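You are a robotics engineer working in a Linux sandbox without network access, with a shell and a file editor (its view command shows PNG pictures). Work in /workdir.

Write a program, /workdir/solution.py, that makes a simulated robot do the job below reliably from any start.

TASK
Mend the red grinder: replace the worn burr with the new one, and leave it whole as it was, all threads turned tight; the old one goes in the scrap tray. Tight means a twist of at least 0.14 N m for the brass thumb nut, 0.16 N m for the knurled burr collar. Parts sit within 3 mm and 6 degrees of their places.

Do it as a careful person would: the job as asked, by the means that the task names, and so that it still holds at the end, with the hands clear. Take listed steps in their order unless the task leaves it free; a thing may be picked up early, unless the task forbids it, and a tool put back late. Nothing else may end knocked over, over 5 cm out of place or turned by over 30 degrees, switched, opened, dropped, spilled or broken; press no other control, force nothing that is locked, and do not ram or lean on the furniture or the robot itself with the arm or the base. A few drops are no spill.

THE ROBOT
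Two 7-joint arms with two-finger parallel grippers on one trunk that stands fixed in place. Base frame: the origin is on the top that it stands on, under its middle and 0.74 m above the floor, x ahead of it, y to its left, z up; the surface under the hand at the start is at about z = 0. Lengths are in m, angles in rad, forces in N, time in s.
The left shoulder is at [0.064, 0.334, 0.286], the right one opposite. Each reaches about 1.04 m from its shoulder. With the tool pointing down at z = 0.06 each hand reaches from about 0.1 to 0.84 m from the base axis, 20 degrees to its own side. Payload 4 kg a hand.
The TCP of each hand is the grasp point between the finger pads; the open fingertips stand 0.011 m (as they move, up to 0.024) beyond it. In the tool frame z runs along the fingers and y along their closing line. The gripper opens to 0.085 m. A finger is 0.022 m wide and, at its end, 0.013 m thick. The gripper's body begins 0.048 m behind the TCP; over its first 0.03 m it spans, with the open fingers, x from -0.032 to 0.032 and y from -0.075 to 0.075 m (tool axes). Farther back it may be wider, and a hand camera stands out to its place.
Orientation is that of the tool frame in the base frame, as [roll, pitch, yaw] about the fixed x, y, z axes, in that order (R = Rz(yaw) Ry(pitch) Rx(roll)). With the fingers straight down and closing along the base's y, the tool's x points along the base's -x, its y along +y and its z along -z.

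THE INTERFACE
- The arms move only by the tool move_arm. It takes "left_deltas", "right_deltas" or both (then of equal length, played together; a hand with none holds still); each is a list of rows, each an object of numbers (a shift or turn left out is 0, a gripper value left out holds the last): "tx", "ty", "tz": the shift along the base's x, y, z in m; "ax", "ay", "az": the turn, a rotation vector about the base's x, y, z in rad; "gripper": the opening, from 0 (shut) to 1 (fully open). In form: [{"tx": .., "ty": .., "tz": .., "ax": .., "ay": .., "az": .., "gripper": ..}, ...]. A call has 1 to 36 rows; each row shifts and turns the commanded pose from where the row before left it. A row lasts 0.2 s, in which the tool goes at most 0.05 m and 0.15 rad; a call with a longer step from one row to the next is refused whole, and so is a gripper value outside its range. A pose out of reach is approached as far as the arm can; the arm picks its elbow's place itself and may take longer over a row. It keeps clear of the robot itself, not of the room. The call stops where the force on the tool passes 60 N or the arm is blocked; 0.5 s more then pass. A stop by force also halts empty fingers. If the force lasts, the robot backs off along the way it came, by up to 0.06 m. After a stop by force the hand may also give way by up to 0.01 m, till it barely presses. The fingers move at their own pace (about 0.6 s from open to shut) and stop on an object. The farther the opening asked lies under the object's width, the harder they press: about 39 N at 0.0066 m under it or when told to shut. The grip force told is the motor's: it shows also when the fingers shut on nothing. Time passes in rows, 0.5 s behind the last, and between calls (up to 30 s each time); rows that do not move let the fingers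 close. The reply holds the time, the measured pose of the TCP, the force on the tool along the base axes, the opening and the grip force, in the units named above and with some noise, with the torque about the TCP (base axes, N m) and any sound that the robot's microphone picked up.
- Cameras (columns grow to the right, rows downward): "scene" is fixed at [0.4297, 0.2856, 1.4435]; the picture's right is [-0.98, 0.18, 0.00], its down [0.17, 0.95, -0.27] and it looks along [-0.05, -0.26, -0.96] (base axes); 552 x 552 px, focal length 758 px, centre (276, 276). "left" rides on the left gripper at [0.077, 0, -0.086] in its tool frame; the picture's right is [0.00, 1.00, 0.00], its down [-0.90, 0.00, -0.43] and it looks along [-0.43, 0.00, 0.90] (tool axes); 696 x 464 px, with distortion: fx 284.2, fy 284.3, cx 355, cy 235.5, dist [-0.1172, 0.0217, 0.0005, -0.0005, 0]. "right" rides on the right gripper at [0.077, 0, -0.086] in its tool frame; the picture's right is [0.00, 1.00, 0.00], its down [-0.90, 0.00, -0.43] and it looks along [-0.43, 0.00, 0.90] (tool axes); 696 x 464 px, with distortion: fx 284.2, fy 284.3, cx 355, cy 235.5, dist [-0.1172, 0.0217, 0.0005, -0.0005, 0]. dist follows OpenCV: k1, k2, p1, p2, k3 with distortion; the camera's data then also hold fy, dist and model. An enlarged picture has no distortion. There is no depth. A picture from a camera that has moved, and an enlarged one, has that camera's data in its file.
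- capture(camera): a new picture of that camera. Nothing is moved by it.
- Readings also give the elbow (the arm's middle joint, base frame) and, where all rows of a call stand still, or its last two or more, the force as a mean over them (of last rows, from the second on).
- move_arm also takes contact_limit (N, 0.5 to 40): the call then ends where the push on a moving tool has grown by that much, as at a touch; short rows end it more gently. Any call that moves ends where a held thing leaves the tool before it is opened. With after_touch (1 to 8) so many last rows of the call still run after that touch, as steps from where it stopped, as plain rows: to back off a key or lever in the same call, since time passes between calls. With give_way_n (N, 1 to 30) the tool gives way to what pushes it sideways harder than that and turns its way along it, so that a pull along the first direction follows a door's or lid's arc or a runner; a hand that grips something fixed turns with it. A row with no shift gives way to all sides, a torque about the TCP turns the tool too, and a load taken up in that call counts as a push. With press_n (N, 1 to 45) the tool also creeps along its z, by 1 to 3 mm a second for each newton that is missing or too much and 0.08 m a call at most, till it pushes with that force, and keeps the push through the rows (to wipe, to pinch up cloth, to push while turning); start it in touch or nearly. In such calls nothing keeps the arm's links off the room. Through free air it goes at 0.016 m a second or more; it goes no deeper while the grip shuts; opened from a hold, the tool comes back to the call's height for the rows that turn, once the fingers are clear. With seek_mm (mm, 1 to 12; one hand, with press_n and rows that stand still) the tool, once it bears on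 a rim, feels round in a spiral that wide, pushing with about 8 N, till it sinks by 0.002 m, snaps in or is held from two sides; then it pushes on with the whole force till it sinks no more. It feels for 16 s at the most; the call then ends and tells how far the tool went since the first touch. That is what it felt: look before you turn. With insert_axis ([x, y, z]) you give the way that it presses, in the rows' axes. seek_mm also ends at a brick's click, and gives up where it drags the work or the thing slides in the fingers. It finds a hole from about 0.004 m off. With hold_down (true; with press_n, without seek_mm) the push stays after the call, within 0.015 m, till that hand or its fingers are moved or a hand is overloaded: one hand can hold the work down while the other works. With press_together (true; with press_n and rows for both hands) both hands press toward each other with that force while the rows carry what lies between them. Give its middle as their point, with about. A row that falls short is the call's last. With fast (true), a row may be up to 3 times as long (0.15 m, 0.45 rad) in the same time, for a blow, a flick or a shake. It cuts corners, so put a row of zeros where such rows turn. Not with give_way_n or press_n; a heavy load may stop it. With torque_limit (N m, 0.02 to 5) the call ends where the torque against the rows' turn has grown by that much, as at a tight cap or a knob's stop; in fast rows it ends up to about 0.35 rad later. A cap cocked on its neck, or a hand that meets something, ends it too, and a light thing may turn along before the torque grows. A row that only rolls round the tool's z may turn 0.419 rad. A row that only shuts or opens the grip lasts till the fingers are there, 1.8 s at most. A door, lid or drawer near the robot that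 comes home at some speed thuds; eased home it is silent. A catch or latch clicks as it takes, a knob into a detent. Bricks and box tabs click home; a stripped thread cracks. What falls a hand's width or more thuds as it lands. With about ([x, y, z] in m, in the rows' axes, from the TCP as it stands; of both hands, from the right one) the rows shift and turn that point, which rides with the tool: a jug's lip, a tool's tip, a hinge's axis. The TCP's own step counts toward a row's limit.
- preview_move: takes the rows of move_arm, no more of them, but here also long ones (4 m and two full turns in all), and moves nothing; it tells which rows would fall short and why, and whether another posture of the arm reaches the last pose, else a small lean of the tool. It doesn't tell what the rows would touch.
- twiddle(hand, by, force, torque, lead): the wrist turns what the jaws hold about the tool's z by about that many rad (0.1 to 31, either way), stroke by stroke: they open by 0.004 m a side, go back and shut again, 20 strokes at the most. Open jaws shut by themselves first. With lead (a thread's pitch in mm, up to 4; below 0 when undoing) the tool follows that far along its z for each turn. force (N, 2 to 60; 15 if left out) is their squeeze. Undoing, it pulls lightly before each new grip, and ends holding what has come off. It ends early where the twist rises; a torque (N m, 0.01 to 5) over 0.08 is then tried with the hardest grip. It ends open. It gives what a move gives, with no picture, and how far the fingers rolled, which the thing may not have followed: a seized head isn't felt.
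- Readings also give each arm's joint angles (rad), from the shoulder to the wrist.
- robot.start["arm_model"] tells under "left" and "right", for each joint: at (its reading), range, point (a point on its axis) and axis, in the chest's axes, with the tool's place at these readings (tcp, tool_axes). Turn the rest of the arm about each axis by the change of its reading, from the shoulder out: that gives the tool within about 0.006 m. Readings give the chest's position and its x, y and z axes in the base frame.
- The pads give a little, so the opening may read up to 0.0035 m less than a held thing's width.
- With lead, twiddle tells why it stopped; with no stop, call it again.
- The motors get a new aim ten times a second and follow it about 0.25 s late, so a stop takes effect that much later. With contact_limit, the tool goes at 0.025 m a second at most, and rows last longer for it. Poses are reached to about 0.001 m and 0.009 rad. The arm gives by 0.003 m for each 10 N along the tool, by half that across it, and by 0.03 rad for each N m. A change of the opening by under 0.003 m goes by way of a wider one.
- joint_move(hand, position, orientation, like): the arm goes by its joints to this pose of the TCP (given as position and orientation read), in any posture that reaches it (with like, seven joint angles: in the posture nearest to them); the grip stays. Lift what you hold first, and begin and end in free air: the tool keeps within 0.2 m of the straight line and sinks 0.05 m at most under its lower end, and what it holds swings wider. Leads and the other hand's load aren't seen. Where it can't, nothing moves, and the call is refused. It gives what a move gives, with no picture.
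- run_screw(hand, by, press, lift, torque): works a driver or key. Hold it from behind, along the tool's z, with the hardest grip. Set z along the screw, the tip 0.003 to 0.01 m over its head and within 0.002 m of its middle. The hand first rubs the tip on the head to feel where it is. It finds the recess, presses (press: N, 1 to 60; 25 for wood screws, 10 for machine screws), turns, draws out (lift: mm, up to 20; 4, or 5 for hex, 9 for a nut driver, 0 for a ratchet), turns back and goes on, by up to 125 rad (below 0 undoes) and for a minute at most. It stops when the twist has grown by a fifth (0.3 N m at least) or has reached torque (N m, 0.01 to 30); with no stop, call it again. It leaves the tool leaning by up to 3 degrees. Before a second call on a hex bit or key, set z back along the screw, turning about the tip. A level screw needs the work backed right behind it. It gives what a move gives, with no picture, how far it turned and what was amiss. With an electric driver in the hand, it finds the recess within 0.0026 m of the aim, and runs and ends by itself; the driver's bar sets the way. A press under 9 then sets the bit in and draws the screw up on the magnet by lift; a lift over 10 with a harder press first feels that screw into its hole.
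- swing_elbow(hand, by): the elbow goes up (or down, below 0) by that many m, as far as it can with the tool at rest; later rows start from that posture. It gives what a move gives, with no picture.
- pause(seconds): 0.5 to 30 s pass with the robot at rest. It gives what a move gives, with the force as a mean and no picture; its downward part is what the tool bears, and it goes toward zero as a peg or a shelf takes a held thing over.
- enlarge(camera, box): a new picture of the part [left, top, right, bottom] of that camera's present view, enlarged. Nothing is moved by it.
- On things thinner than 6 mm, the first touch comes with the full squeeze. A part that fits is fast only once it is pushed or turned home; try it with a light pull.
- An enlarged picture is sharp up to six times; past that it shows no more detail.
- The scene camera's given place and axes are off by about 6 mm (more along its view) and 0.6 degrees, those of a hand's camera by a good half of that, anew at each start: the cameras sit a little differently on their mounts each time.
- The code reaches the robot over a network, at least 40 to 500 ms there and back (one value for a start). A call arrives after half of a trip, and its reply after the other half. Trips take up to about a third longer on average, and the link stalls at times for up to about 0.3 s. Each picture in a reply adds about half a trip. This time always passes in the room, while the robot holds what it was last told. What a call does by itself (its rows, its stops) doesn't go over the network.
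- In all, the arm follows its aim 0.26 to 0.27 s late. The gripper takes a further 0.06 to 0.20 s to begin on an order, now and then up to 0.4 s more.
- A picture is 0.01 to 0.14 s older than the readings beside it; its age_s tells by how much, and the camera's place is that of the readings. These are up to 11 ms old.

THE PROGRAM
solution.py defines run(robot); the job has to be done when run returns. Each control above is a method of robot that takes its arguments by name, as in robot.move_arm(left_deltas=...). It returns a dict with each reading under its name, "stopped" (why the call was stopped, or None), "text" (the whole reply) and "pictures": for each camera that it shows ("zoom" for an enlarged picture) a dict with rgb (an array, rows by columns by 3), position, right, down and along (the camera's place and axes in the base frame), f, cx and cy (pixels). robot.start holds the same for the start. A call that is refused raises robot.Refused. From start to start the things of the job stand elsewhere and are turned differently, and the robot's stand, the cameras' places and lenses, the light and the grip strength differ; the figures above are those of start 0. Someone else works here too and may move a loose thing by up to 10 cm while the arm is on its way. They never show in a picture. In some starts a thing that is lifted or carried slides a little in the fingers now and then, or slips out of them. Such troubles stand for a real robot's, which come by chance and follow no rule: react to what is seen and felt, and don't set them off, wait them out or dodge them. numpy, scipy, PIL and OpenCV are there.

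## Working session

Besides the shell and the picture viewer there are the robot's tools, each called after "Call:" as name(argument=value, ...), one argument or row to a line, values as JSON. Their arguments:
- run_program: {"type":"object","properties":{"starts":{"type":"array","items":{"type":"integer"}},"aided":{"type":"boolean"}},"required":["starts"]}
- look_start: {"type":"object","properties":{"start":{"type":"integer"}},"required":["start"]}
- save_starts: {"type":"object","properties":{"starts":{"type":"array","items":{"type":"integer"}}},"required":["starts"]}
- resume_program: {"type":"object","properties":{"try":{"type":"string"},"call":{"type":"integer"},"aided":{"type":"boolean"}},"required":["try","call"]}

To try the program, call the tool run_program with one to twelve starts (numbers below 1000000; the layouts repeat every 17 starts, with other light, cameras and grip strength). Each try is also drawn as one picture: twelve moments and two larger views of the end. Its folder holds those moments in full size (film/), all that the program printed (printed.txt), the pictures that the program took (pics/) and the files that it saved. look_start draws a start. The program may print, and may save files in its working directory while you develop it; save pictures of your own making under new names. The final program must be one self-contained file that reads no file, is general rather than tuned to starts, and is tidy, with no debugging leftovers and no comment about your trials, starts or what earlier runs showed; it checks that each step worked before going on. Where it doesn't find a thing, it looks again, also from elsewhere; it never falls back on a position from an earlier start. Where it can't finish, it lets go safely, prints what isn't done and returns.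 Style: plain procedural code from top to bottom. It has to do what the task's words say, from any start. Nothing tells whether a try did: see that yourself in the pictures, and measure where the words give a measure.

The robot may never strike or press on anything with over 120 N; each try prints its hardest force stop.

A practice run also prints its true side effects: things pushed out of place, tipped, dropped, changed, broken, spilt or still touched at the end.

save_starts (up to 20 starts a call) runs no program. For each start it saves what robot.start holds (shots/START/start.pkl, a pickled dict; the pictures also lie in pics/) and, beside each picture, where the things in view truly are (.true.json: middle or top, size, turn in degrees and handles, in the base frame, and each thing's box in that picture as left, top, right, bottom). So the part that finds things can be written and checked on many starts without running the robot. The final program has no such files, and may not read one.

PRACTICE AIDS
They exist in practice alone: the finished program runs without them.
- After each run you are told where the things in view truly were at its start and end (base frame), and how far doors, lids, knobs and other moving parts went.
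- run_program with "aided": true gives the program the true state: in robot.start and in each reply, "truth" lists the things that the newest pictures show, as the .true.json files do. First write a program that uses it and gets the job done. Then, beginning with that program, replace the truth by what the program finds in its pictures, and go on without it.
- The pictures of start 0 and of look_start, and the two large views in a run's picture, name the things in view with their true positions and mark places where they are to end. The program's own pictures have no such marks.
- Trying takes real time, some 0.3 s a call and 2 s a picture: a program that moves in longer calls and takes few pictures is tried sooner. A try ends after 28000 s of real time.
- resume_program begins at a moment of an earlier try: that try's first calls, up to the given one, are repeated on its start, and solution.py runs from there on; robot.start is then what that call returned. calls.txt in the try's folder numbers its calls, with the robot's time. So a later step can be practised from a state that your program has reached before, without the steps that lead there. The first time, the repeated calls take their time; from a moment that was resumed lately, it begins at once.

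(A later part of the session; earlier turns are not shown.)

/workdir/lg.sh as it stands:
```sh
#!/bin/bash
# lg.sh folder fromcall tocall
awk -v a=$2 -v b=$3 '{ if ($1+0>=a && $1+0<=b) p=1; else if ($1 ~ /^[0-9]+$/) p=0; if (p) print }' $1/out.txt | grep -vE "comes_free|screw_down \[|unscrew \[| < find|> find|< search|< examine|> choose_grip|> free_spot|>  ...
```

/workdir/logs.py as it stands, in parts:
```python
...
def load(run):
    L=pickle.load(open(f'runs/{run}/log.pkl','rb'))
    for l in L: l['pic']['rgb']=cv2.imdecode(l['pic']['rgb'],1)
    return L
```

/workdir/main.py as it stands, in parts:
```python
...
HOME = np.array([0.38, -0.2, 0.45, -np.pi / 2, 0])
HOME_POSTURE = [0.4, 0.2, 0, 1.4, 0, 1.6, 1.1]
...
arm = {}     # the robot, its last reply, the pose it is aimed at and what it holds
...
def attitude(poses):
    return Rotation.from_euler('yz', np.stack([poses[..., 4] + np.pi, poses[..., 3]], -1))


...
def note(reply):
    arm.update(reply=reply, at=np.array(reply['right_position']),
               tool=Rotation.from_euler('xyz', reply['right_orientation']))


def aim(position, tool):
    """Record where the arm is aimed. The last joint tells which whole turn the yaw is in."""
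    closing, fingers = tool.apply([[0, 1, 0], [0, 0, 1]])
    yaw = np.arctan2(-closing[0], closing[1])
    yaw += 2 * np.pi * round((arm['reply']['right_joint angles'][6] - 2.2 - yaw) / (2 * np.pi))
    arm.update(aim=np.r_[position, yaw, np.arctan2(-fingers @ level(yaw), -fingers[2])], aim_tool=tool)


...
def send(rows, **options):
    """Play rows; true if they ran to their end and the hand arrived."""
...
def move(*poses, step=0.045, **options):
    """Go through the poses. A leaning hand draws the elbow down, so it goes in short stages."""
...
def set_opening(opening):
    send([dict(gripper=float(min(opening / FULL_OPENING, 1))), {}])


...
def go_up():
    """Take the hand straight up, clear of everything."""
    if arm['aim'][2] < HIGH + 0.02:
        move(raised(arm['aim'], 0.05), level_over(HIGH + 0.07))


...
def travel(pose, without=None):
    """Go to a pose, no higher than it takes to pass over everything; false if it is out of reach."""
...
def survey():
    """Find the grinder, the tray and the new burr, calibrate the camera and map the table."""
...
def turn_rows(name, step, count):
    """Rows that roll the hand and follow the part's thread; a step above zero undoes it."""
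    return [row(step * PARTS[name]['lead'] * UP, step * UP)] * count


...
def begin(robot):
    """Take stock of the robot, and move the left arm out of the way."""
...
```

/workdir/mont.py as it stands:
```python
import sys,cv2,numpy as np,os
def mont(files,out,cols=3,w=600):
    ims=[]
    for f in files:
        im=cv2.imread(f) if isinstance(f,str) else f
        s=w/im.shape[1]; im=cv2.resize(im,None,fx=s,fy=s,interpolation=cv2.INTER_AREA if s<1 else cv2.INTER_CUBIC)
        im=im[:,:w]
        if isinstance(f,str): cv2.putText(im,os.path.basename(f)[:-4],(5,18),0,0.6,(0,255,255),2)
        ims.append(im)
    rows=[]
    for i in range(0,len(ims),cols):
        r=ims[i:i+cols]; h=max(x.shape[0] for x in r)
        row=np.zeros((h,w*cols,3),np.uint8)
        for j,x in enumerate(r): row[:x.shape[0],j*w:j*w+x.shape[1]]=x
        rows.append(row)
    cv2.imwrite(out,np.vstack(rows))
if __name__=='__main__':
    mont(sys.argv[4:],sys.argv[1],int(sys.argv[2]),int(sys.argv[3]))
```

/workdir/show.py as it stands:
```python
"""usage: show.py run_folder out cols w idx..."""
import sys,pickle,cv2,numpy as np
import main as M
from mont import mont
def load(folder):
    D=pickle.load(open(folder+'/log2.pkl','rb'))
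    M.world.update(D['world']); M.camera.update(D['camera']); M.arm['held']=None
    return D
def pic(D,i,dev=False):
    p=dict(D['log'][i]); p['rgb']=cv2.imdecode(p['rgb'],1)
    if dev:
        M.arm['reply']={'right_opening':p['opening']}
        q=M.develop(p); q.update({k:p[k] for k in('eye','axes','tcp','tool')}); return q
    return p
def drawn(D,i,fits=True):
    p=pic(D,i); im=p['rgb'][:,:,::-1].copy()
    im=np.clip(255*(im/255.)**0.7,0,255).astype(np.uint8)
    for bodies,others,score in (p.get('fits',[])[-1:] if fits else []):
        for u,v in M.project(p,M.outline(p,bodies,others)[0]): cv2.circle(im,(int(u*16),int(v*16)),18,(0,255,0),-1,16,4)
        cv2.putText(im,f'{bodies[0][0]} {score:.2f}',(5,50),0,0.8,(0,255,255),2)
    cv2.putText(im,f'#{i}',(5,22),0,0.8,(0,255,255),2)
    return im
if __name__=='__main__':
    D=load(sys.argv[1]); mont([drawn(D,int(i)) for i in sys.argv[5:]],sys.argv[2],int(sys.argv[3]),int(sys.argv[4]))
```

```bash
cd /workdir && ./lg.sh runs/023_start40 408 807 150 | grep -vE " settle | set_opening | travel \[.*[0-9] $" | head -230
```

```text
408 > seat nut
DROP nut at [0.3879, -0.0936, 0.2463] call 410
The nut slipped out of the fingers.
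414 examine_axis #82 0.23 <nut [343.2, -86.1, 175.3] t0> err [-32.9, 93.9, 174.8] t180
414 > search nut
414 > examine_top nut
419 examine_top #84 0.20 <nut [379.9, -81.0, 142.5] t23> err [6.1, 100.8, 141.4] t180
419 > changed_places nut
428 < changed_places [[0.5, -0.325, 0.0], [0.523, -0.293, 0.0], [0.313, -0.38, 0.0], [0.378, -0.183, 0.0], [-0.005, -0.465, 0.0], [0.08, -0.525, 0.0],
431 examine #89 0.31 <nut [525.5, -335.4, 10.4] t90> err [142.0, -155.6, 2.4] t180
434 examine #90 0.26 <nut [520.8, -341.9, 5.4] t52> err [146.3, -156.1, 2.0] t180
434 examine #90 0.24 <nut [516.0, -334.9, 9.8] t73> err [147.1, -155.9, 4.0] t180
437 examine #91 0.10 <nut [516.3, -311.3, 0.0] t0> err [140.3, -131.4, -0.5] t180
440 examine #92 0.11 <nut [289.3, -398.5, 5.4] t52> err [-81.0, -220.1, 2.0] t180
443 examine #93 0.65 <nut [376.6, -180.4, 15.0] t180> err [0.7, -0.4, -0.5] t180
447 examine #94 0.75 <nut [376.6, -180.3, 15.2] t180> err [0.7, -0.3, -0.3] t180
447 > pick <nut [376.6, -180.3, 15.2] t180>
448 < choose_grip [-0.9, 0.838, 0.0]
454 travel [0.386, -0.1915, 0.0975] F [-0.2, 0.5, -0.3] o 0.0368 e 0.3691 the right upper arm leant on something, up to 18 N 
455 swing e [0.3184, -0.5166, 0.5585] [0.3853, -0.1894, 0.0969] None
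457 swing e [0.3788, -0.4264, 0.538] [0.386, -0.1903, 0.0617] None
458 pick #95 0.83 <nut [376.4, -180.3, 15.3] t180> err [0.5, -0.3, -0.2] t180
459 pick [0.386, -0.1904, 0.0616] F [-0.5, 0.3, -0.9] o 0.0368 e 0.543 
460 close_on [0.3862, -0.1909, 0.027] F [0.5, 0.2, -0.9] o 0.0368 e 0.515 
463 pick [0.3858, -0.1917, 0.0462] F [0.9, 0.2, 0.4] o 0.0192 e 0.5284 
469 > park
472 < free_spot [[0.53, -0.12, 0.0],-1.500]
477 swing e [0.3067, -0.0721, 0.5073] [0.5145, -0.1114, 0.1039] None
479 swing e [0.318, -0.0728, 0.4965] [0.5289, -0.1029, 0.0715] None
480 set_down [0.5289, -0.1032, 0.0279] F [-0.5, 0.2, 0.9] o 0.0192 e 0.4683 
482 back_off [0.5279, -0.1037, 0.0872] F [0.1, 0.4, -0.9] o 0.0353 e 0.5088 
483 swing e [0.3125, -0.0783, 0.5078] [0.5281, -0.1037, 0.0869] None
488 examine #96 0.74 <nut [529.8, -111.2, 10.4] t90> err [0.2, 0.3, 0.4] t90
491 examine #97 0.74 <nut [529.6, -111.3, 10.1] t90> err [0.0, 0.2, 0.1] t90
491 > pick <nut [529.6, -111.3, 10.1] t90>
492 < choose_grip [-1.512, 0.419, 0.0]
499 pick #98 0.73 <nut [529.3, -111.0, 10.1] t90> err [-0.2, 0.5, 0.1] t90
500 pick [0.531, -0.1275, 0.0691] F [0.1, 0.1, 0.3] o 0.0363 e 0.568 
501 close_on [0.5306, -0.1275, 0.0275] F [0.1, -0.4, 0.0] o 0.0363 e 0.5432 
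507 pick [0.5302, -0.1282, 0.0482] F [0.0, 0.2, -1.2] o 0.0195 e 0.5535 
512 > park
515 < free_spot [[0.51, -0.12, 0.0],-3.600]
518 swing e [0.4219, -0.2372, 0.4734] [0.5216, -0.1258, 0.0709] None
519 set_down [0.521, -0.1247, 0.0273] F [1.4, 0.6, 0.9] o 0.0195 e 0.4486 
521 back_off [0.5191, -0.1257, 0.0863] F [-0.4, -0.4, 0.5] o 0.0357 e 0.489 
522 swing e [0.417, -0.2374, 0.4865] [0.5194, -0.1257, 0.0868] None
527 examine #99 0.85 <nut [515.3, -122.2, 0.1] t1> err [0.2, -0.3, -0.4] t0
527 > pick <nut [515.3, -122.2, 0.1] t1>
528 < choose_grip [-2.4, 0.0, 0.0]
531 pick #100 0.85 <nut [515.4, -121.9, 0.1] t1> err [0.3, 0.0, -0.4] t0
532 pick [0.5157, -0.1227, 0.0623] F [-0.6, 1.0, 0.1] o 0.0371 e 0.6004 
533 close_on [0.5146, -0.1222, 0.0259] F [0.0, 0.4, -0.2] o 0.0371 e 0.5821 
536 pick [0.5155, -0.1218, 0.0465] F [-0.3, -0.4, -0.1] o 0.0208 e 0.5911 
536 > seat nut
537 travel [0.3859, -0.0958, 0.2345] F [0.8, -0.1, -0.1] o 0.0 e 0.6852 heard: thud 
The nut slipped out of the fingers.
540 examine_axis #101 0.24 <nut [343.3, -86.3, 175.1] t1> err [-3.7, 267.8, 174.6] t180
540 > search nut
540 > examine_top nut
544 examine_top #103 0.19 <nut [383.8, -81.0, 142.1] t12> err [36.3, 274.4, 141.4] t180
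544 > changed_places nut
554 < changed_places [[0.338, -0.35, 0.0], [0.5, -0.325, 0.0], [0.313, -0.38, 0.0], [0.54, -0.583, 0.0], [0.515, -0.563, 0.0]]
558 examine #108 0.71 <nut [346.8, -354.3, 15.0] t180> err [-0.2, -0.3, -0.5] t180
562 examine #109 0.76 <nut [346.6, -354.3, 15.1] t179> err [-0.3, -0.3, -0.4] t180
562 > pick <nut [346.6, -354.3, 15.1] t179>
563 < choose_grip [-1.2, -0.663, 0.0]
571 pick #110 0.77 <nut [347.0, -353.8, 15.2] t179> err [0.0, 0.2, -0.3] t180
572 pick [0.3418, -0.3426, 0.0632] F [0.5, -0.4, 0.3] o 0.0375 e 0.6196 
573 close_on [0.3428, -0.3429, 0.0283] F [0.9, 0.3, -0.9] o 0.0375 e 0.5855 
575 pick [0.3423, -0.343, 0.0479] F [-0.6, 0.7, 0.3] o 0.0195 e 0.6034 
581 > park
583 < free_spot [[0.53, -0.12, 0.0],-2.100]
589 set_down [0.5194, -0.1365, 0.0242] F [-0.2, -1.2, 1.5] o 0.0192 e 0.5179 
591 back_off [0.5196, -0.1353, 0.086] F [-0.1, 0.4, 0.0] o 0.0352 e 0.5772 
595 examine #111 0.68 <nut [526.4, -125.9, 10.3] t90> err [0.2, -0.4, 0.4] t90
599 examine #112 0.72 <nut [525.9, -125.6, 10.0] t90> err [-0.2, -0.2, 0.1] t90
599 > pick <nut [525.9, -125.6, 10.0] t90>
600 < choose_grip [-2.123, -0.349, 0.0]
604 swing e [0.3108, -0.1117, 0.5435] [0.5344, -0.1125, 0.0993] None
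606 swing e [0.3241, -0.0935, 0.5157] [0.5342, -0.1128, 0.0708] None
607 pick #113 0.78 <nut [526.3, -125.6, 10.1] t90> err [0.2, -0.1, 0.1] t90
608 pick [0.5346, -0.1123, 0.0705] F [0.4, -0.4, 0.4] o 0.0368 e 0.5155 
609 close_on [0.5344, -0.1119, 0.0286] F [0.5, -0.6, -0.3] o 0.0368 e 0.4741 
611 pick [0.5348, -0.1123, 0.0491] F [0.4, 0.0, -0.5] o 0.0192 e 0.4832 
614 > park
615 < free_spot [[0.53, -0.12, 0.0],-2.100]
619 set_down [0.5232, -0.1326, 0.0702] F [0.0, 0.0, 0.3] o 0.0004 e 0.5852 
The nut slipped out of the fingers.
620 > search nut
620 > changed_places nut
628 travel [0.3445, -0.0831, 0.4183] F [-0.4, -0.2, 0.0] o 0.0852 e 0.586 right hand out of reach, approached as far as the arm can: row 9 (row 9: joi
628 > go_home
630 go_home [0.3802, -0.1999, 0.4493] F [0.5, -0.3, 0.3] o 0.0852 e 0.6884 
631 travel [0.3534, -0.111, 0.4272] F [-0.5, -0.5, 0.8] o 0.0852 e 0.5936 right hand out of reach, approached as far as the arm can: row 15 (row 15: j
633 < changed_places [[0.58, -0.11, 0.0], [0.5, -0.325, 0.0], [0.525, -0.293, 0.0], [0.31, -0.38, 0.0], [0.52, -0.565, 0.0], [-0.097, -0.188, 0.0], [0
636 swing e [0.3066, -0.1678, 0.5845] [0.5798, -0.1087, 0.1307] None
637 examine #117 0.78 <nut [578.9, -106.9, 10.4] t90> err [-0.1, -0.4, 0.4] t90
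641 examine #118 0.73 <nut [578.8, -106.7, 10.1] t90> err [-0.3, -0.3, 0.1] t90
641 > pick <nut [578.8, -106.7, 10.1] t90>
643 < choose_grip [-0.655, 0.419, 0.0]
646 swing e [0.4038, -0.2218, 0.5027] [0.5922, -0.1165, 0.0985] None
648 swing e [0.4103, -0.2193, 0.4883] [0.5916, -0.1149, 0.0696] None
650 pick #119 0.72 <nut [578.9, -106.6, 10.1] t90> err [-0.2, -0.2, 0.0] t90
651 pick [0.5924, -0.1171, 0.0684] F [1.1, -0.5, -0.1] o 0.0364 e 0.49 
652 close_on [0.5934, -0.1176, 0.0278] F [0.2, -0.6, 0.5] o 0.0364 e 0.4656 
658 pick [0.5935, -0.1165, 0.0499] F [0.3, -0.9, -0.2] o 0.0196 e 0.4779 
660 > park
664 < free_spot [[0.53, -0.12, 0.0],-1.800]
667 swing e [0.2964, -0.0205, 0.451] [0.5339, -0.1097, 0.1021] None
669 swing e [0.3068, -0.0249, 0.441] [0.5342, -0.1096, 0.0733] None
670 set_down [0.5336, -0.109, 0.0281] F [-0.3, -0.7, 0.5] o 0.0196 e 0.3827 
672 back_off [0.5338, -0.1077, 0.0882] F [-0.4, 0.1, 0.5] o 0.0355 e 0.4104 
673 swing e [0.3067, -0.0323, 0.4519] [0.534, -0.1079, 0.0879] None
677 examine #120 0.86 <nut [532.6, -114.3, 0.0] t0> err [0.6, -0.3, -0.5] t0
677 > pick <nut [532.6, -114.3, 0.0] t0>
678 < choose_grip [-2.4, 0.0, 0.0]
682 pick #121 0.85 <nut [532.7, -114.4, 0.0] t1> err [0.7, -0.5, -0.5] t0
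683 pick [0.5324, -0.1135, 0.0615] F [0.0, -0.5, -1.0] o 0.0368 e 0.5476 
684 close_on [0.5332, -0.1127, 0.0272] F [-0.3, 0.0, -0.1] o 0.0368 e 0.5279 
687 pick [0.5322, -0.1144, 0.0477] F [-0.1, 1.0, 0.0] o 0.0207 e 0.5384 
687 > seat nut
689 see_held #122 0.85 <nut [343.3, -85.7, 227.1] t1> err [-0.6, 0.3, 0.6] t0
690 see_axis #123 0.68 <grinder [342.9, -86.9, -0.2] t0>
691 seat [0.3441, -0.0868, 0.2158] F [0.5, -0.3, -0.5] o 0.0207 e 0.6885 
694 seat [0.3425, -0.0864, 0.209] F [-0.4, 0.5, 1.1] o 0.0191 e 0.6901 
695 see_held #124 0.76 <nut [342.5, -86.5, 182.6] t1> err [-0.4, 0.5, 0.1] t0
695 < seat True
695 > screw_down nut
800 back_off [0.3112, -0.2008, 0.2075] F [0.3, -0.2, -0.1] o 0.0356 e 0.3969 right hand out of reach, approached as far as the arm can: row 1 (row 1: 
800 < screw_down False
801 travel [0.3112, -0.2008, 0.2074] F [-0.4, 0.2, 0.6] o 0.0356 e 0.3969 right hand out of reach, approached as far as the arm can: row 1 (row 1: joi
801 > go_home
802 go_up [0.3112, -0.2008, 0.2075] F [-0.2, -0.3, -0.5] o 0.0356 e 0.3969 right hand out of reach, approached as far as the arm can: row 1 (row 1: jo
804 go_home [0.3112, -0.2008, 0.2075] F [-0.7, 0.1, -0.5] o 0.0356 e 0.3969 right hand out of reach, approached as far as the arm can: row 1 (row 1: j
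805 travel [0.3112, -0.2008, 0.2075] F [-0.2, -0.3, 1.1] o 0.0356 e 0.3969 right hand out of reach, approached as far as the arm can: row 1 (row 1: jo
Stopped: the hand could not get to [ 0.34 -0.09 0.24]. Not done: fit the nut, fit the collar, fit the funnel, check the worn burr
805 > withdraw
807 go_up [0.3112, -0.2008, 0.2074] F [0.3, 0.2, 0.1] o 0.0853 e 0.3969 right hand out of reach, approached as far as the arm can: row 1 (row 1: joint
807 END minelbow 0.3691 wall 2135 mount [-2.297, 1.797, 4.219, -4.543, 1.237, -1.509] bias [-1.001, -0.142, 0.0] [76.754, -0.005, -86.149] heading 45.
```

```bash
cd /workdir && awk '$1>=695 && $1<=800' runs/023_start40/out.txt | sed -E 's/ +/ /g; s/the commanded pose.*//; s/hardest press.*//' | cut -c1-230 | head -40; grep -n "" runs/023_start40/calls.txt | sed -n 800,808p
```

```text
 695 1462.3 see_held #124 0.76 <nut [342.5, -86.5, 182.6] t1> err [-0.4, 0.5, 0.1] t0 0.2s
 695 1462.3 < seat True
 695 1462.3 > screw_down nut
 696 1462.3 screw_down [0.343, -0.087, 0.2087] F [3.1, -1.8, 1.2] M 0.03 o 0.0191 j7 -3.065 e 0.3753 right hand out of reach, approached as far as the arm can: row 9 (row 9: joint 6, 7 at its end (1 is at the shoulder); short by 0
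 697 1466.5 screw_down [0.343, -0.087, 0.2087] F [5.0, 0.7, 0.7] M 0.04 o 0.0191 j7 -3.067 e 0.3753 
 698 1467.4 screw_down [0.3426, -0.0875, 0.2088] F [5.4, 4.0, 1.4] M 0.03 o 0.0191 j7 -3.07 e 0.3783 
 699 1468.4 screw_down [0.3413, -0.089, 0.2091] F [2.6, 7.8, 3.4] M 0.01 o 0.0191 j7 -3.067 e 0.3748 
 700 1469.4 screw_down [0.3412, -0.0891, 0.2091] F [4.0, 9.1, 4.2] M 0.03 o 0.0191 j7 -3.068 e 0.3748 
 701 1470.4 screw_down [0.3411, -0.0897, 0.2093] F [1.1, 9.6, 6.3] M 0.0 o 0.0191 j7 -3.068 e 0.3775 
 702 1471.4 screw_down [0.3408, -0.0899, 0.2093] F [1.7, 9.9, 5.4] M 0.01 o 0.0191 j7 -3.067 e 0.3764 right hand out of reach, approached as far as the arm can: row 1 (row 1: joint 6, 7 at its end (1 is at the shoulder); short by 
 703 1472.4 screw_down [0.3404, -0.0922, 0.21] F [0.8, 11.3, 9.0] M 0.02 o 0.0191 j7 -3.07 e 0.3798 
 704 1473.4 screw_down [0.3405, -0.0923, 0.21] F [0.4, 11.1, 7.6] M 0.03 o 0.0191 j7 -3.07 e 0.3798 
 705 1474.4 screw_down [0.3404, -0.0929, 0.2102] F [0.7, 11.9, 10.7] M 0.02 o 0.0191 j7 -3.07 e 0.3803 
 706 1475.4 screw_down [0.3402, -0.0936, 0.2103] F [1.4, 12.3, 10.3] M 0.0 o 0.0191 j7 -3.072 e 0.3803 
 707 1476.4 screw_down [0.3391, -0.0957, 0.2113] F [1.5, 13.2, 12.4] M 0.04 o 0.0191 j7 -3.065 e 0.3799 
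 708 1477.4 screw_down [0.3391, -0.0958, 0.2113] F [0.2, 13.0, 13.1] M 0.02 o 0.0191 j7 -3.065 e 0.3799 right hand out of reach, approached as far as the arm can: row 1 (row 1: joint 6, 7 at its end (1 is at the shoulder); short b
 709 1478.4 screw_down [0.3392, -0.0974, 0.2113] F [1.5, 13.3, 14.1] M 0.06 o 0.0191 j7 -3.07 e 0.3799 
 710 1479.4 screw_down [0.3392, -0.0996, 0.2122] F [0.8, 13.2, 16.9] M 0.02 o 0.0191 j7 -3.072 e 0.381 
 711 1480.3 screw_down [0.3392, -0.0998, 0.2122] F [-0.3, 13.3, 17.1] M 0.03 o 0.0191 j7 -3.072 e 0.381 right hand out of reach, approached as far as the arm can: row 1 (row 1: joint 6, 7 at its end (1 is at the shoulder); short b
 712 1481.3 screw_down [0.3389, -0.102, 0.2124] F [1.5, 14.7, 19.9] M 0.03 o 0.0191 j7 -3.07 e 0.3849 
 713 1482.3 screw_down [0.3389, -0.1021, 0.2124] F [1.3, 14.4, 19.2] M -0.01 o 0.0191 j7 -3.07 e 0.3849 
 714 1483.3 screw_down [0.3386, -0.1031, 0.2127] F [0.3, 13.8, 19.2] M 0.03 o 0.0191 j7 -3.067 e 0.3858 right hand out of reach, approached as far as the arm can: row 1 (row 1: joint 6, 7 at its end (1 is at the shoulder); short b
 715 1484.3 screw_down [0.3381, -0.1057, 0.213] F [1.1, 14.5, 21.4] M 0.02 o 0.0191 j7 -3.067 e 0.3807 
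 716 1485.3 screw_down [0.3381, -0.1058, 0.213] F [0.8, 13.3, 21.4] M -0.01 o 0.0191 j7 -3.067 e 0.3807 
 717 1486.3 screw_down [0.3385, -0.1069, 0.2133] F [0.3, 13.9, 21.2] M 0.04 o 0.0191 j7 -3.063 e 0.3831 
 718 1487.3 screw_down [0.3384, -0.1087, 0.2126] F [0.1, 13.1, 22.1] M 0.01 o 0.0191 j7 -3.067 e 0.3827 
 719 1488.3 screw_down [0.3385, -0.111, 0.2118] F [0.5, 12.4, 22.0] M 0.04 o 0.0194 j7 -3.07 e 0.3833 
 720 1489.3 screw_down [0.3384, -0.1111, 0.2113] F [0.1, 13.5, 20.4] M 0.03 o 0.0188 j7 -3.07 e 0.3826 right hand out of reach, approached as far as the arm can: row 1 (row 1: joint 6, 7 at its end (1 is at the shoulder); short by
 721 1490.3 screw_down [0.3381, -0.1119, 0.2115] F [0.7, 13.1, 21.6] M 0.05 o 0.0188 j7 -3.068 e 0.3821 
 722 1491.3 screw_down [0.3374, -0.1132, 0.2115] F [0.7, 12.9, 20.3] M -0.01 o 0.0188 j7 -3.072 e 0.384 
 723 1492.3 screw_down [0.337, -0.1143, 0.2117] F [-0.4, 13.3, 21.8] M 0.01 o 0.0188 j7 -3.075 e 0.3873 
 724 1493.3 screw_down [0.3374, -0.1155, 0.2118] F [0.1, 12.7, 24.0] M -0.02 o 0.0188 j7 -3.067 e 0.3802 
 725 1494.2 screw_down [0.3366, -0.1167, 0.2118] F [-0.1, 13.7, 24.2] M 0.0 o 0.0188 j7 -3.067 e 0.3802 
 726 1495.2 screw_down [0.3366, -0.1177, 0.2117] F [0.7, 13.0, 24.3] M 0.02 o 0.0188 j7 -3.067 e 0.3866 right hand out of reach, approached as far as the arm can: row 1 (row 1: joint 6, 7 at its end (1 is at the shoulder); short b
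 727 1496.2 screw_down [0.3366, -0.119, 0.2114] F [0.4, 13.1, 24.9] M 0.0 o 0.0188 j7 -3.07 e 0.3822 
 728 1497.4 screw_down [0.336, -0.1215, 0.2113] F [0.0, 12.5, 23.0] M 0.02 o 0.0188 j7 -3.075 e 0.3847 
 729 1498.4 screw_down [0.336, -0.1215, 0.2113] F [0.1, 12.4, 24.6] M -0.02 o 0.0188 j7 -3.075 e 0.3841 
 730 1499.4 screw_down [0.3354, -0.1245, 0.2106] F [-0.2, 11.5, 25.0] M -0.03 o 0.0188 j7 -3.068 e 0.3807 
 731 1500.4 screw_down [0.3352, -0.1247, 0.2105] F [0.0, 11.0, 24.4] M -0.02 o 0.0188 j7 -3.067 e 0.3807 
 732 1501.4 screw_down [0.3349, -0.1254, 0.2102] F [-0.7, 11.2, 24.1] M -0.02 o 0.0188 j7 -3.07 e 0.3787 right hand out of reach, approached as far as the arm can: row 1 (row 1: joint 6, 7 at its end (1 is at the shoulder); short 
800:800 1572.7 s move_arm
801:801 1573.7 s move_arm
802:802 1575.0 s move_arm
803:803 1576.0 s move_arm
804:804 1577.5 s move_arm
805:805 1578.5 s move_arm
```

```bash
cd /workdir && ./lg.sh runs/023_start42 274 651 150 | grep -vE " settle | set_opening | travel \[.*[0-9] $| pick \[|back_off" | head -170
```

```text
278 examine_axis #46 0.25 <nut [487.6, -198.8, 173.5] t0> err [-94.4, 104.2, 171.0] t90
278 > search nut
278 > examine_top nut
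282 examine_top #48 0.17 <nut [443.1, -213.1, 183.7] t36> err [-134.7, 91.3, 179.7] t90
282 > changed_places nut
292 < changed_places [[0.523, -0.335, 0.0], [0.263, -0.183, 0.0], [0.585, -0.295, 0.0], [0.323, -0.243, 0.0], [0.31, -0.018, 0.0], [0.41, -0.14, 0.0]]
295 examine #53 0.15 <nut [528.7, -344.4, 10.4] t90> err [-49.8, -34.8, 0.4] t90
298 examine #54 0.05 <nut [290.4, -181.5, 10.4] t90> err [-298.7, 124.2, 0.4] t90
302 examine #55 0.68 <nut [583.8, -310.6, 10.4] t90> err [-0.0, -0.3, 0.4] t90
305 examine #56 0.67 <nut [583.8, -310.8, 10.0] t90> err [-0.0, -0.5, 0.0] t90
305 > pick <nut [583.8, -310.8, 10.0] t90>
307 < choose_grip [-4.458, 0.0, 0.005]
312 pick #57 0.11 <nut [585.3, -311.8, 10.0] t90> err [1.6, -1.4, 0.0] t90
316 examine #58 0.70 <nut [583.9, -310.7, 10.2] t89> err [-0.0, -0.5, 0.3] t90
319 examine #59 0.70 <nut [583.9, -310.7, 10.5] t90> err [0.0, -0.5, 0.5] t90
319 > pick <nut [583.9, -310.7, 10.5] t90>
321 < choose_grip [-1.314, 0.0, -0.005]
325 pick #60 0.70 <nut [583.9, -310.5, 10.5] t90> err [0.1, -0.3, 0.5] t90
327 close_on [0.5815, -0.2983, 0.0404] F [-0.3, 0.6, 2.0] o 0.0373 e 0.5704 TOUCH8 
331 examine #61 0.68 <nut [584.7, -310.7, 10.3] t89> err [0.9, -0.5, 0.4] t90
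334 examine #62 0.71 <nut [583.9, -310.9, 9.7] t90> err [0.0, -0.6, -0.3] t90
334 > pick <nut [583.9, -310.9, 9.7] t90>
336 < choose_grip [-2.894, -0.349, -0.005]
341 swing e [0.4074, -0.2813, 0.5195] [0.5913, -0.3017, 0.0977] None
342 > go_home
349 swing e [0.4104, -0.2746, 0.5143] [0.5926, -0.3016, 0.0984] None
357 examine #63 0.72 <nut [583.7, -310.9, 10.3] t89> err [-0.2, -0.6, 0.3] t90
360 examine #64 0.71 <nut [584.0, -310.7, 10.1] t90> err [0.2, -0.5, 0.1] t90
360 > pick <nut [584.0, -310.7, 10.1] t90>
362 < choose_grip [-4.465, 0.419, 0.0]
369 > go_home
388 examine #65 0.74 <nut [583.9, -310.5, 10.3] t90> err [0.1, -0.2, 0.3] t90
391 examine #66 0.73 <nut [584.2, -310.5, 10.7] t90> err [0.3, -0.2, 0.7] t90
391 > pick <nut [584.2, -310.5, 10.7] t90>
394 < choose_grip [-1.315, 0.0, -0.005]
398 pick #67 0.70 <nut [583.9, -310.0, 10.7] t90> err [0.0, 0.2, 0.7] t90
400 close_on [0.581, -0.2979, 0.04] F [-0.7, -1.1, 2.9] o 0.0369 e 0.5618 TOUCH9 
404 examine #68 0.71 <nut [583.9, -310.7, 10.4] t90> err [-0.0, -0.5, 0.4] t90
407 examine #69 0.71 <nut [584.0, -310.6, 10.3] t90> err [0.2, -0.3, 0.3] t90
407 > pick <nut [584.0, -310.6, 10.3] t90>
410 < choose_grip [-4.463, 0.0, 0.005]
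414 pick #70 0.15 <nut [584.3, -311.5, 10.3] t90> err [0.3, -1.3, 0.3] t90
418 examine #71 0.71 <nut [583.8, -311.0, 10.4] t90> err [-0.2, -0.8, 0.4] t90
422 examine #72 0.71 <nut [583.9, -310.9, 10.0] t90> err [0.0, -0.6, -0.0] t90
422 > pick <nut [583.9, -310.9, 10.0] t90>
426 < choose_grip [-2.896, -0.349, -0.005]
431 swing e [0.4134, -0.316, 0.517] [0.5929, -0.3004, 0.0986] None
432 > go_home
439 swing e [0.4042, -0.2736, 0.5189] [0.5927, -0.2989, 0.1015] None
447 examine #73 0.74 <nut [584.0, -310.9, 10.3] t89> err [0.1, -0.6, 0.3] t90
450 examine #74 0.72 <nut [583.9, -310.8, 9.6] t90> err [0.1, -0.5, -0.3] t90
450 > pick <nut [583.9, -310.8, 9.6] t90>
453 < choose_grip [-4.46, 0.419, 0.0]
460 > go_home
478 examine #75 0.72 <nut [583.7, -310.8, 10.3] t90> err [-0.2, -0.6, 0.3] t90
481 examine #76 0.71 <nut [583.9, -310.7, 9.9] t90> err [0.0, -0.4, -0.1] t90
481 > pick <nut [583.9, -310.7, 9.9] t90>
485 < choose_grip [-2.894, 0.419, -0.005]
492 pick #77 0.59 <nut [583.9, -310.7, 9.9] t90> err [0.0, -0.5, -0.1] t90
494 close_on [0.579, -0.3048, 0.0581] F [-0.7, 0.8, 1.9] o 0.0313 e 0.6181 TOUCH5 
501 examine #78 0.71 <nut [583.9, -310.8, 10.3] t90> err [0.0, -0.6, 0.3] t90
504 examine #79 0.73 <nut [583.9, -310.6, 9.9] t90> err [0.1, -0.4, -0.0] t90
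504 > pick <nut [583.9, -310.6, 9.9] t90>
508 < choose_grip [-1.322, -0.349, 0.0]
511 > go_home
523 examine #80 0.71 <nut [583.9, -310.7, 10.2] t89> err [0.1, -0.4, 0.3] t90
526 examine #81 0.72 <nut [584.0, -310.7, 9.9] t89> err [0.1, -0.4, -0.0] t90
526 > pick <nut [584.0, -310.7, 9.9] t89>
530 < choose_grip [-1.321, 0.419, 0.0]
533 > go_home
541 pick #82 0.77 <nut [583.9, -310.7, 9.9] t90> err [0.0, -0.4, -0.1] t90
543 close_on [0.5852, -0.3111, 0.0471] F [-0.3, 0.6, 0.8] o 0.0372 e 0.5406 TOUCH7 
549 examine #83 0.69 <nut [585.0, -310.6, 10.3] t89> err [1.1, -0.3, 0.4] t90
552 examine #84 0.72 <nut [584.0, -310.8, 9.9] t90> err [0.1, -0.5, -0.1] t90
552 > pick <nut [584.0, -310.8, 9.9] t90>
556 < choose_grip [-4.463, -0.349, 0.0]
564 pick #85 0.23 <nut [583.9, -310.7, 9.9] t90> err [0.0, -0.5, -0.1] t90
574 examine #86 0.73 <nut [583.6, -310.7, 10.3] t89> err [-0.2, -0.4, 0.3] t90
577 examine #87 0.72 <nut [583.9, -310.6, 10.1] t90> err [0.0, -0.3, 0.1] t90
577 > pick <nut [583.9, -310.6, 10.1] t90>
581 < choose_grip [-2.893, 0.0, 0.0]
585 pick #88 0.76 <nut [583.9, -310.9, 10.0] t90> err [-0.0, -0.7, 0.1] t90
587 close_on [0.5841, -0.3033, 0.0454] F [-0.5, 0.3, 0.7] o 0.0311 e 0.5648 TOUCH8 
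591 examine #89 0.73 <nut [584.1, -310.6, 10.3] t90> err [0.2, -0.4, 0.4] t90
594 examine #90 0.72 <nut [583.9, -310.6, 10.1] t90> err [0.1, -0.4, 0.2] t90
594 > pick <nut [583.9, -310.6, 10.1] t90>
598 < choose_grip [-4.463, -0.663, 0.0]
603 swing e [0.4167, -0.2962, 0.5058] [0.5824, -0.3104, 0.0981] None
605 swing e [0.4229, -0.3489, 0.4959] [0.5832, -0.3131, 0.0978] None
609 pick #91 0.10 <nut [583.2, -310.3, 10.0] t90> err [0.0, 0.1, 0.1] t90
612 swing e [0.4124, -0.3536, 0.5136] [0.5844, -0.3146, 0.1434] None
619 examine #92 0.75 <nut [583.6, -310.6, 10.2] t89> err [-0.2, -0.3, 0.3] t90
622 examine #93 0.73 <nut [583.9, -310.6, 10.6] t89> err [0.0, -0.3, 0.7] t90
622 > pick <nut [583.9, -310.6, 10.6] t89>
626 < choose_grip [-4.465, 0.838, 0.0]
632 travel [0.5766, -0.2881, 0.1757] F [-0.4, -1.4, -0.7] o 0.0372 e 0.4088
633 swing e [0.2992, -0.1629, 0.5876] [0.5768, -0.2883, 0.1759] None
634 > go_home
Stopped: the nut could not be fitted. Not done: fit the nut, fit the collar, fit the funnel, check the worn burr
649 > withdraw
651 END minelbow 0.4088 wall 1619 mount [0.949, 1.163, -3.703, 0.405, -5.838, 6.791] bias [1.087, -0.043, 0.0] [76.927, -0.172, -86.133] heading 33.0
```

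```bash
cd /workdir && mkdir -p v && python3 show.py runs/023_start42 v/a.png 4 400 55 56 57 60 77 82 85 88 && grep -n "funnel" runs/023_start42/out.txt | head -20 | cut -c1-160; awk '$1>=336 && $1<=356' runs/023_start42/out.txt | cut -c1-260
```

```text
13:  33   57.8  > remove funnel
14:  33   57.8   > find funnel
16:  37   65.2      examine_axis #15 0.87 <funnel [487.3, -198.5, 195.1] t0> err [0.3, -0.5, 0.1] t0 0.2s
17:  37   65.2   < find <funnel [487.3, -198.5, 195.1] t0>
18:  37   65.2   > take_off <funnel [487.3, -198.5, 195.1] t0>
24:  51   94.6   > find funnel
25:  51   94.6    > examine funnel [0.57, -0.34, 0.0] 0.020
26:  54   96.2       examine #16 0.80 <funnel [570.6, -340.2, -0.0] t0> err [0.5, 0.0, -0.0] t0 2.5s
27:  54   96.2    < examine <funnel [570.6, -340.2, -0.0] t0>
28:  54   96.2   < find <funnel [570.6, -340.2, -0.0] t0>
397:Stopped: the nut could not be fitted. Not done: fit the nut, fit the collar, fit the funnel, check the worn burr
 336  695.4    < choose_grip [-2.894, -0.349, -0.005]
 341  707.4      swing e [0.4074, -0.2813, 0.5195] [0.5913, -0.3017, 0.0977] None
 342  708.4      travel [0.5927, -0.302, 0.0792] F [-0.8, 0.4, 3.2] M 0.02 o 0.0312 j7 0.223 e 0.5101 stopped in row 7 (right hand): the force on the tool changed by as much as was asked; the commanded pose now lies on the row's line, as far 
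 342  710.6    > go_home
 349  723.2      swing e [0.4104, -0.2746, 0.5143] [0.5926, -0.3016, 0.0984] None
 350  724.2      travel [0.5937, -0.3004, 0.0784] F [-0.1, 0.2, 0.9] M -0.01 o 0.0312 j7 0.248 e 0.5033 stopped in row 7 (right hand): the force on the tool changed by as much as was asked; the commanded pose now lies on the row's line, as far 
 353  732.1   > find nut
 353  732.1    > examine nut [0.582, -0.304, 0.0] 0.020
```

View /workdir/v/a.png

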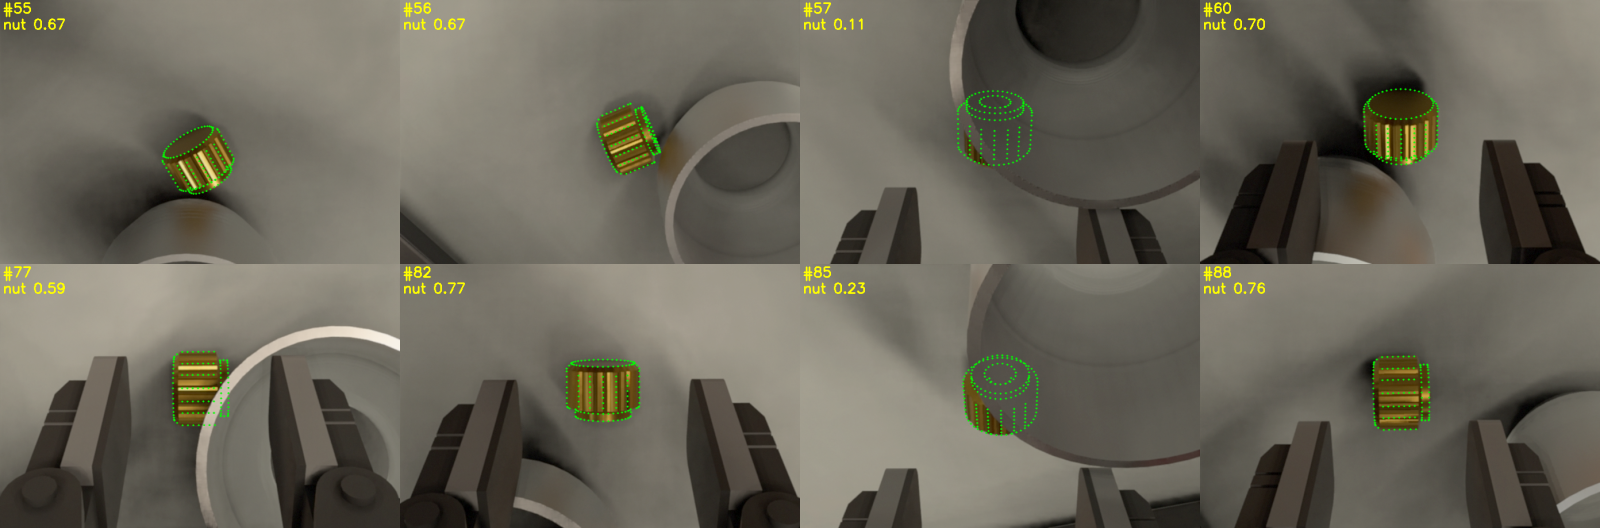

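```bash
cd /workdir && cat > solution.py <<'E'
import numpy as np
from scipy.spatial.transform import Rotation as R
def run(robot):
    s=robot.start
    print(s['right_joint angles'],s['right_elbow'],s['right_position'],s['right_orientation'])
    r=robot.pause(seconds=0.5); print(r['text'])
    try:
        r=robot.joint_move(hand='right',position=[0.38,-0.2,0.45],orientation=[3.1416,0,1.5708],like=[0.4,0.2,0,1.4,0,1.6,1.1]); print(r['text'])
    except robot.Refused as e: print('REFUSED',e)
    for pos in ([0.38,-0.2,0.45],[0.38,-0.2,0.36]):
      for yaw in (1.5708,0,3.14,-1.57):
        try:
            r=robot.joint_move(hand='right',position=pos,orientation=[3.1416,0,yaw]); print(pos,yaw,r['right_joint angles']); return
        except robot.Refused as e: print('REFUSED',pos,yaw,e)
E
python3 - <<'E'
import pickle,glob
s=pickle.load(open(sorted(glob.glob('/workdir/shots/*/start.pkl'))[0],'rb'))
for k,v in s['arm_model']['right'].items(): print(k,v)
E
```

```text
at [0.49567, -0.04259, 0.01833, 1.62996, 0.0007, 1.55422, 2.66425]
range [[-3.05433, 3.05433], [-2.19911, 2.19911], [-3.05433, 3.05433], [0.03491, 2.53073], [-3.05433, 3.05433], [-2.04204, 2.04204], [-3.05433, 3.05433]]
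point [[0.06, -0.33, -0.1283], [0.0626, -0.3347, 0.0], [0.0577, -0.3446, 0.2102], [0.0469, -0.3432, 0.4204], [0.2291, -0.2418, 0.417], [0.3231, -0.193, 0.4152], [0.323, -0.1928, 0.2478]]
axis [[0.0, 0.0, 1.0], [-0.4756, 0.8797, 0.0], [0.0375, 0.0203, -0.9991], [-0.4593, 0.8883, 0.0008], [-0.8881, -0.4593, 0.0165], [-0.4593, 0.8883, 0.0], [0.0, -0.0001, 1.0]]
slides [False, False, False, False, False, False, False]
tcp [0.323, -0.1928, 0.1057]
tool_axes [[-1.0, 0.0001, 0.0], [0.0001, 1.0, 0.0001], [0.0, 0.0001, -1.0]]
```

Call:
resume_program(
  try="023_start38",
  call=559,
)

```text
start 38: the program ran to its end; ended at 1227 s after 3 calls; force stops 0; side effects: gr burr worn was dropped, not set down; picture: runs/024_start38/film.png
truly, at the start (base frame, m): red grinder middle [0.52, -0.142, 0.093], turned 134.0 degrees; new burr middle [0.434, -0.049, 0.012], turned 15.0 degrees; bean funnel middle [0.497, -0.164, 0.223], turned 134.0 degrees; brass thumb nut middle [0.497, -0.164, 0.183], turned 134.0 degrees; knurled burr collar middle [0.497, -0.164, 0.173], turned 134.0 degrees; worn burr middle [0.497, -0.164, 0.164], turned 134.0 degrees; scrap top [0.294, -0.007, 0.004], turned -60.0 degrees; scrap tray middle [0.294, -0.007, 0.014], turned -60.0 degrees
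truly, at the end (base frame, m): red grinder middle [0.517, -0.141, 0.093], turned 139.0 degrees; new burr middle [0.457, -0.094, 0.012], turned -54.0 degrees; bean funnel middle [0.651, -0.305, 0.029], turned 136.0 degrees; brass thumb nut middle [0.618, -0.299, 0.008], turned -103.0 degrees; knurled burr collar middle [0.334, -0.185, 0.033], turned -100.0 degrees; worn burr middle [0.295, -0.006, 0.016], turned 133.0 degrees; scrap top [0.294, -0.007, 0.004], turned -60.0 degrees
[-0.307, 0.209, -0.923, 1.353, 0.19, 1.745, 0.473] [0.1355, -0.3627, 0.699] [0.3746, -0.2035, 0.4192] [-3.122, 0.087, 1.061]
time_s: 1221.9
left_position: [0.2694, 0.4486, 0.448]
left_orientation: [-3.141, 0.0, -3.141]
left_force: [1.1, -0.2, 0.1]
left_mean force: [0.27, 0.27, 0.0]
left_ft_torque: [0.0, 0.01, -0.01]
left_opening: 0.0853
left_grasp_force: 0.0
left_joint angles: [0.983, -0.44, 0.853, 1.574, 0.34, 1.85, 3.06]
left_elbow: [-0.0286, 0.4765, 0.6665]
right_position: [0.3748, -0.2038, 0.4188]
right_orientation: [-3.121, 0.091, 1.061]
right_force: [0.0, -0.2, -0.7]
right_mean force: [-0.01, 0.1, -0.01]
right_ft_torque: [0.0, 0.02, -0.01]
right_opening: 0.0
right_grasp_force: 34.9
right_joint angles: [-0.304, 0.215, -0.923, 1.351, 0.194, 1.751, 0.469]
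right_elbow: [0.1405, -0.3594, 0.6982]
chest position: [0.0, -0.0, 0.2858]
chest axes: [[1.0, 0.0, 0.0], [0.0, 1.0, 0.0], [0.0, 0.0, 1.0]]
time_s: 1225.3
left_position: [0.2694, 0.4486, 0.448]
left_orientation: [-3.141, 0.0, -3.141]
left_force: [0.3, 0.4, 0.2]
left_ft_torque: [0.0, 0.02, 0.01]
left_opening: 0.0853
left_grasp_force: 0.0
left_joint angles: [0.983, -0.44, 0.853, 1.574, 0.34, 1.85, 3.06]
left_elbow: [-0.0286, 0.4765, 0.6665]
right_position: [0.3799, -0.1996, 0.4504]
right_orientation: [-3.141, 0.003, 1.574]
right_force: [-0.3, 0.6, -0.4]
right_ft_torque: [-0.03, -0.01, 0.01]
right_opening: 0.0
right_grasp_force: 35.1
right_joint angles: [0.291, 0.089, -0.106, 1.306, 0.012, 1.747, 1.178]
right_elbow: [0.0969, -0.3245, 0.7069]
chest position: [0.0, -0.0, 0.2858]
chest axes: [[1.0, 0.0, 0.0], [0.0, 1.0, 0.0], [0.0, 0.0, 1.0]]
[0.38, -0.2, 0.45] 1.5708 [0.291, 0.089, -0.106, 1.306, 0.012, 1.747, 1.178]
```

```bash
cd /workdir && cat main.py > solution.py && cat >> solution.py <<'E'

def J(tag): print(tag,np.round(arm['aim'],2).tolist(),arm['reply']['right_joint angles'],arm['reply']['right_elbow'],flush=True)
def go_home():
    go_up(); J('  up')
    try:
        note(arm['robot'].joint_move(hand='right', position=HOME[:3].tolist(), like=HOME_POSTURE,
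                                     orientation=attitude(HOME).as_euler('xyz').tolist()))
        aim(arm['at'], arm['tool'])
    except arm['robot'].Refused as e:
        print('REFUSED',e)
        move(HOME)
    J('  home')
def run(robot):
    begin(robot); survey(); J('start')
    set_opening(0.036)
    P=[(0.378,-0.183,0.13,-2.4,0),(0.378,-0.183,0.13,-0.9,0),(0.386,-0.19,0.05,-0.9,0.838),(0.378,-0.183,0.21,-0.9,0),(0.529,-0.103,0.04,-1.5,-0.663),(0.53,-0.11,0.13,-2.4,0),(0.53,-0.11,0.13,-0.9,0),
       (0.531,-0.1275,0.04,-1.512,0.419),(0.53,-0.11,0.21,-0.9,0),(0.521,-0.125,0.04,-3.6,-0.663),(0.515,-0.122,0.13,-2.4,0),(0.343,-0.087,0.42,-0.8,0),(0.343,-0.087,0.42,-3.9,0),
       (0.58,-0.11,0.13,-2.4,0),(0.58,-0.11,0.13,-3.9,0),(0.593,-0.117,0.04,-0.655,0.419),(0.58,-0.11,0.21,-3.9,0),(0.534,-0.109,0.04,-1.8,-0.663),(0.533,-0.114,0.13,-2.4,0),(0.343,-0.087,0.3,-0.55,0)]
    for p in P:
        r=travel(np.array(p,float)); J(str(r))
    for i in range(2):
        send(turn_rows('nut',-0.41,10)); J('roll'); print(arm['reply']['stopped'])
        go_home()
        travel(np.array(P[-1]))
E
```

```text
(no output)
```

Call:
run_program(
  starts=[40],
  aided=true,
)

```text
start 40: the program ran to its end; ended at 235 s after 112 calls; force stops 0; side effects: none; picture: runs/025_start40/film.png
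truly, at the start (base frame, m): red grinder middle [0.366, -0.065, 0.093], turned 133.0 degrees; new burr middle [0.261, 0.046, 0.012], turned 61.0 degrees; bean funnel middle [0.343, -0.087, 0.223], turned 133.0 degrees; brass thumb nut middle [0.343, -0.087, 0.183], turned 133.0 degrees; knurled burr collar middle [0.343, -0.087, 0.173], turned 133.0 degrees; worn burr middle [0.343, -0.087, 0.164], turned 133.0 degrees; scrap top [0.18, 0.15, 0.004], turned -136.0 degrees
truly, at the end (base frame, m): red grinder middle [0.366, -0.065, 0.093], turned 133.0 degrees; new burr middle [0.261, 0.046, 0.012], turned 61.0 degrees; bean funnel middle [0.343, -0.087, 0.223], turned 133.0 degrees; brass thumb nut middle [0.343, -0.087, 0.183], turned 133.0 degrees; knurled burr collar middle [0.343, -0.087, 0.173], turned 133.0 degrees; worn burr middle [0.343, -0.087, 0.164], turned 133.0 degrees; scrap top [0.18, 0.15, 0.004], turned -136.0 degrees; scrap tray middle [0.18, 0.15, 0.014], turned -136.0 degrees
.53, -0.1, 0.04, -1.5, -0.66] [0.852, 1.094, 0.241, 1.161, 0.321, 1.325, 0.805] [0.3097, -0.0536, 0.4741]
True [0.53, -0.11, 0.13, -2.4, -0.0] [0.56, 0.667, 0.211, 1.511, -0.159, 0.983, 0.436] [0.2839, -0.1936, 0.6168]
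True [0.53, -0.11, 0.13, -0.9, -0.0] [0.326, 0.677, -0.182, 1.496, 0.141, 0.983, 1.695] [0.3105, -0.2513, 0.6146]
True [0.53, -0.13, 0.04, -1.51, 0.42] [-0.044, 0.838, -0.318, 1.703, -0.318, 0.609, 1.723] [0.368, -0.3477, 0.5679]
True [0.53, -0.11, 0.21, -0.9, -0.0] [0.319, 0.586, -0.197, 1.381, 0.12, 1.185, 1.709] [0.2804, -0.2612, 0.6367]
True [0.52, -0.12, 0.04, -3.6, -0.66] [0.3, 1.154, 0.281, 1.023, -0.593, 1.609, -0.396] [0.4286, -0.2229, 0.4563]
True [0.52, -0.12, 0.13, -2.4, -0.0] [0.539, 0.634, 0.182, 1.573, -0.133, 0.951, 0.429] [0.2782, -0.2059, 0.6284]
True [0.34, -0.09, 0.42, -0.8, -0.0] [0.539, 0.154, -0.209, 1.332, 0.037, 1.663, 1.595] [0.1172, -0.3003, 0.7031]
True [0.34, -0.09, 0.42, -3.9, -0.0] [0.738, 0.141, 0.045, 1.344, -0.01, 1.656, -1.454] [0.1063, -0.292, 0.7021]
True [0.58, -0.11, 0.13, -2.4, -0.0] [0.344, 0.77, -0.099, 1.3, 0.073, 1.082, 0.291] [0.3372, -0.235, 0.59]
True [0.58, -0.11, 0.13, -3.9, -0.0] [0.545, 0.764, 0.274, 1.325, -0.22, 1.086, -0.995] [0.3112, -0.1835, 0.5893]
True [0.59, -0.12, 0.04, -0.65, 0.42] [0.113, 1.11, -0.239, 0.991, -0.108, 1.316, 2.283] [0.4349, -0.2915, 0.4725]
True [0.58, -0.11, 0.21, -3.9, -0.0] [0.778, 0.763, 0.787, 1.215, -0.534, 1.367, -0.787] [0.2725, -0.1284, 0.5858]
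True [0.53, -0.11, 0.04, -1.8, -0.66] [0.773, 1.194, 0.288, 0.927, 0.161, 1.552, 0.702] [0.3457, -0.0598, 0.4386]
True [0.53, -0.11, 0.13, -2.4, 0.0] [0.588, 0.679, 0.267, 1.497, -0.197, 0.998, 0.475] [0.283, -0.1892, 0.6114]
True [0.34, -0.09, 0.3, -0.55, -0.0] [0.578, 0.185, -0.166, 1.684, 0.042, 1.279, 1.843] [0.1275, -0.2927, 0.7004]
roll [0.34, -0.09, 0.3, -4.65, -0.0] [1.733, 0.703, 1.808, 1.73, -0.688, 1.597, -1.384] [0.029, -0.0536, 0.6033]
None
  up [0.34, -0.09, 0.4, -4.65, -0.0] [1.73, 0.585, 1.845, 1.447, -0.59, 1.82, -1.501] [0.0336, -0.0925, 0.635]
  home [0.38, -0.2, 0.45, -1.57, -0.0] [0.36, 0.087, -0.028, 1.309, 0.003, 1.747, 1.185] [0.0976, -0.3227, 0.7047]
roll [0.34, -0.09, 0.3, -4.65, -0.0] [1.728, 0.723, 1.826, 1.724, -0.691, 1.616, -1.374] [0.0288, -0.0497, 0.597]
None
  up [0.34, -0.09, 0.4, -4.65, -0.0] [1.719, 0.583, 1.831, 1.438, -0.578, 1.82, -1.506] [0.0389, -0.0937, 0.6321]
  home [0.38, -0.2, 0.45, -1.57, 0.0] [0.449, 0.086, 0.079, 1.309, -0.01, 1.749, 1.199] [0.0948, -0.3185, 0.7079]
```

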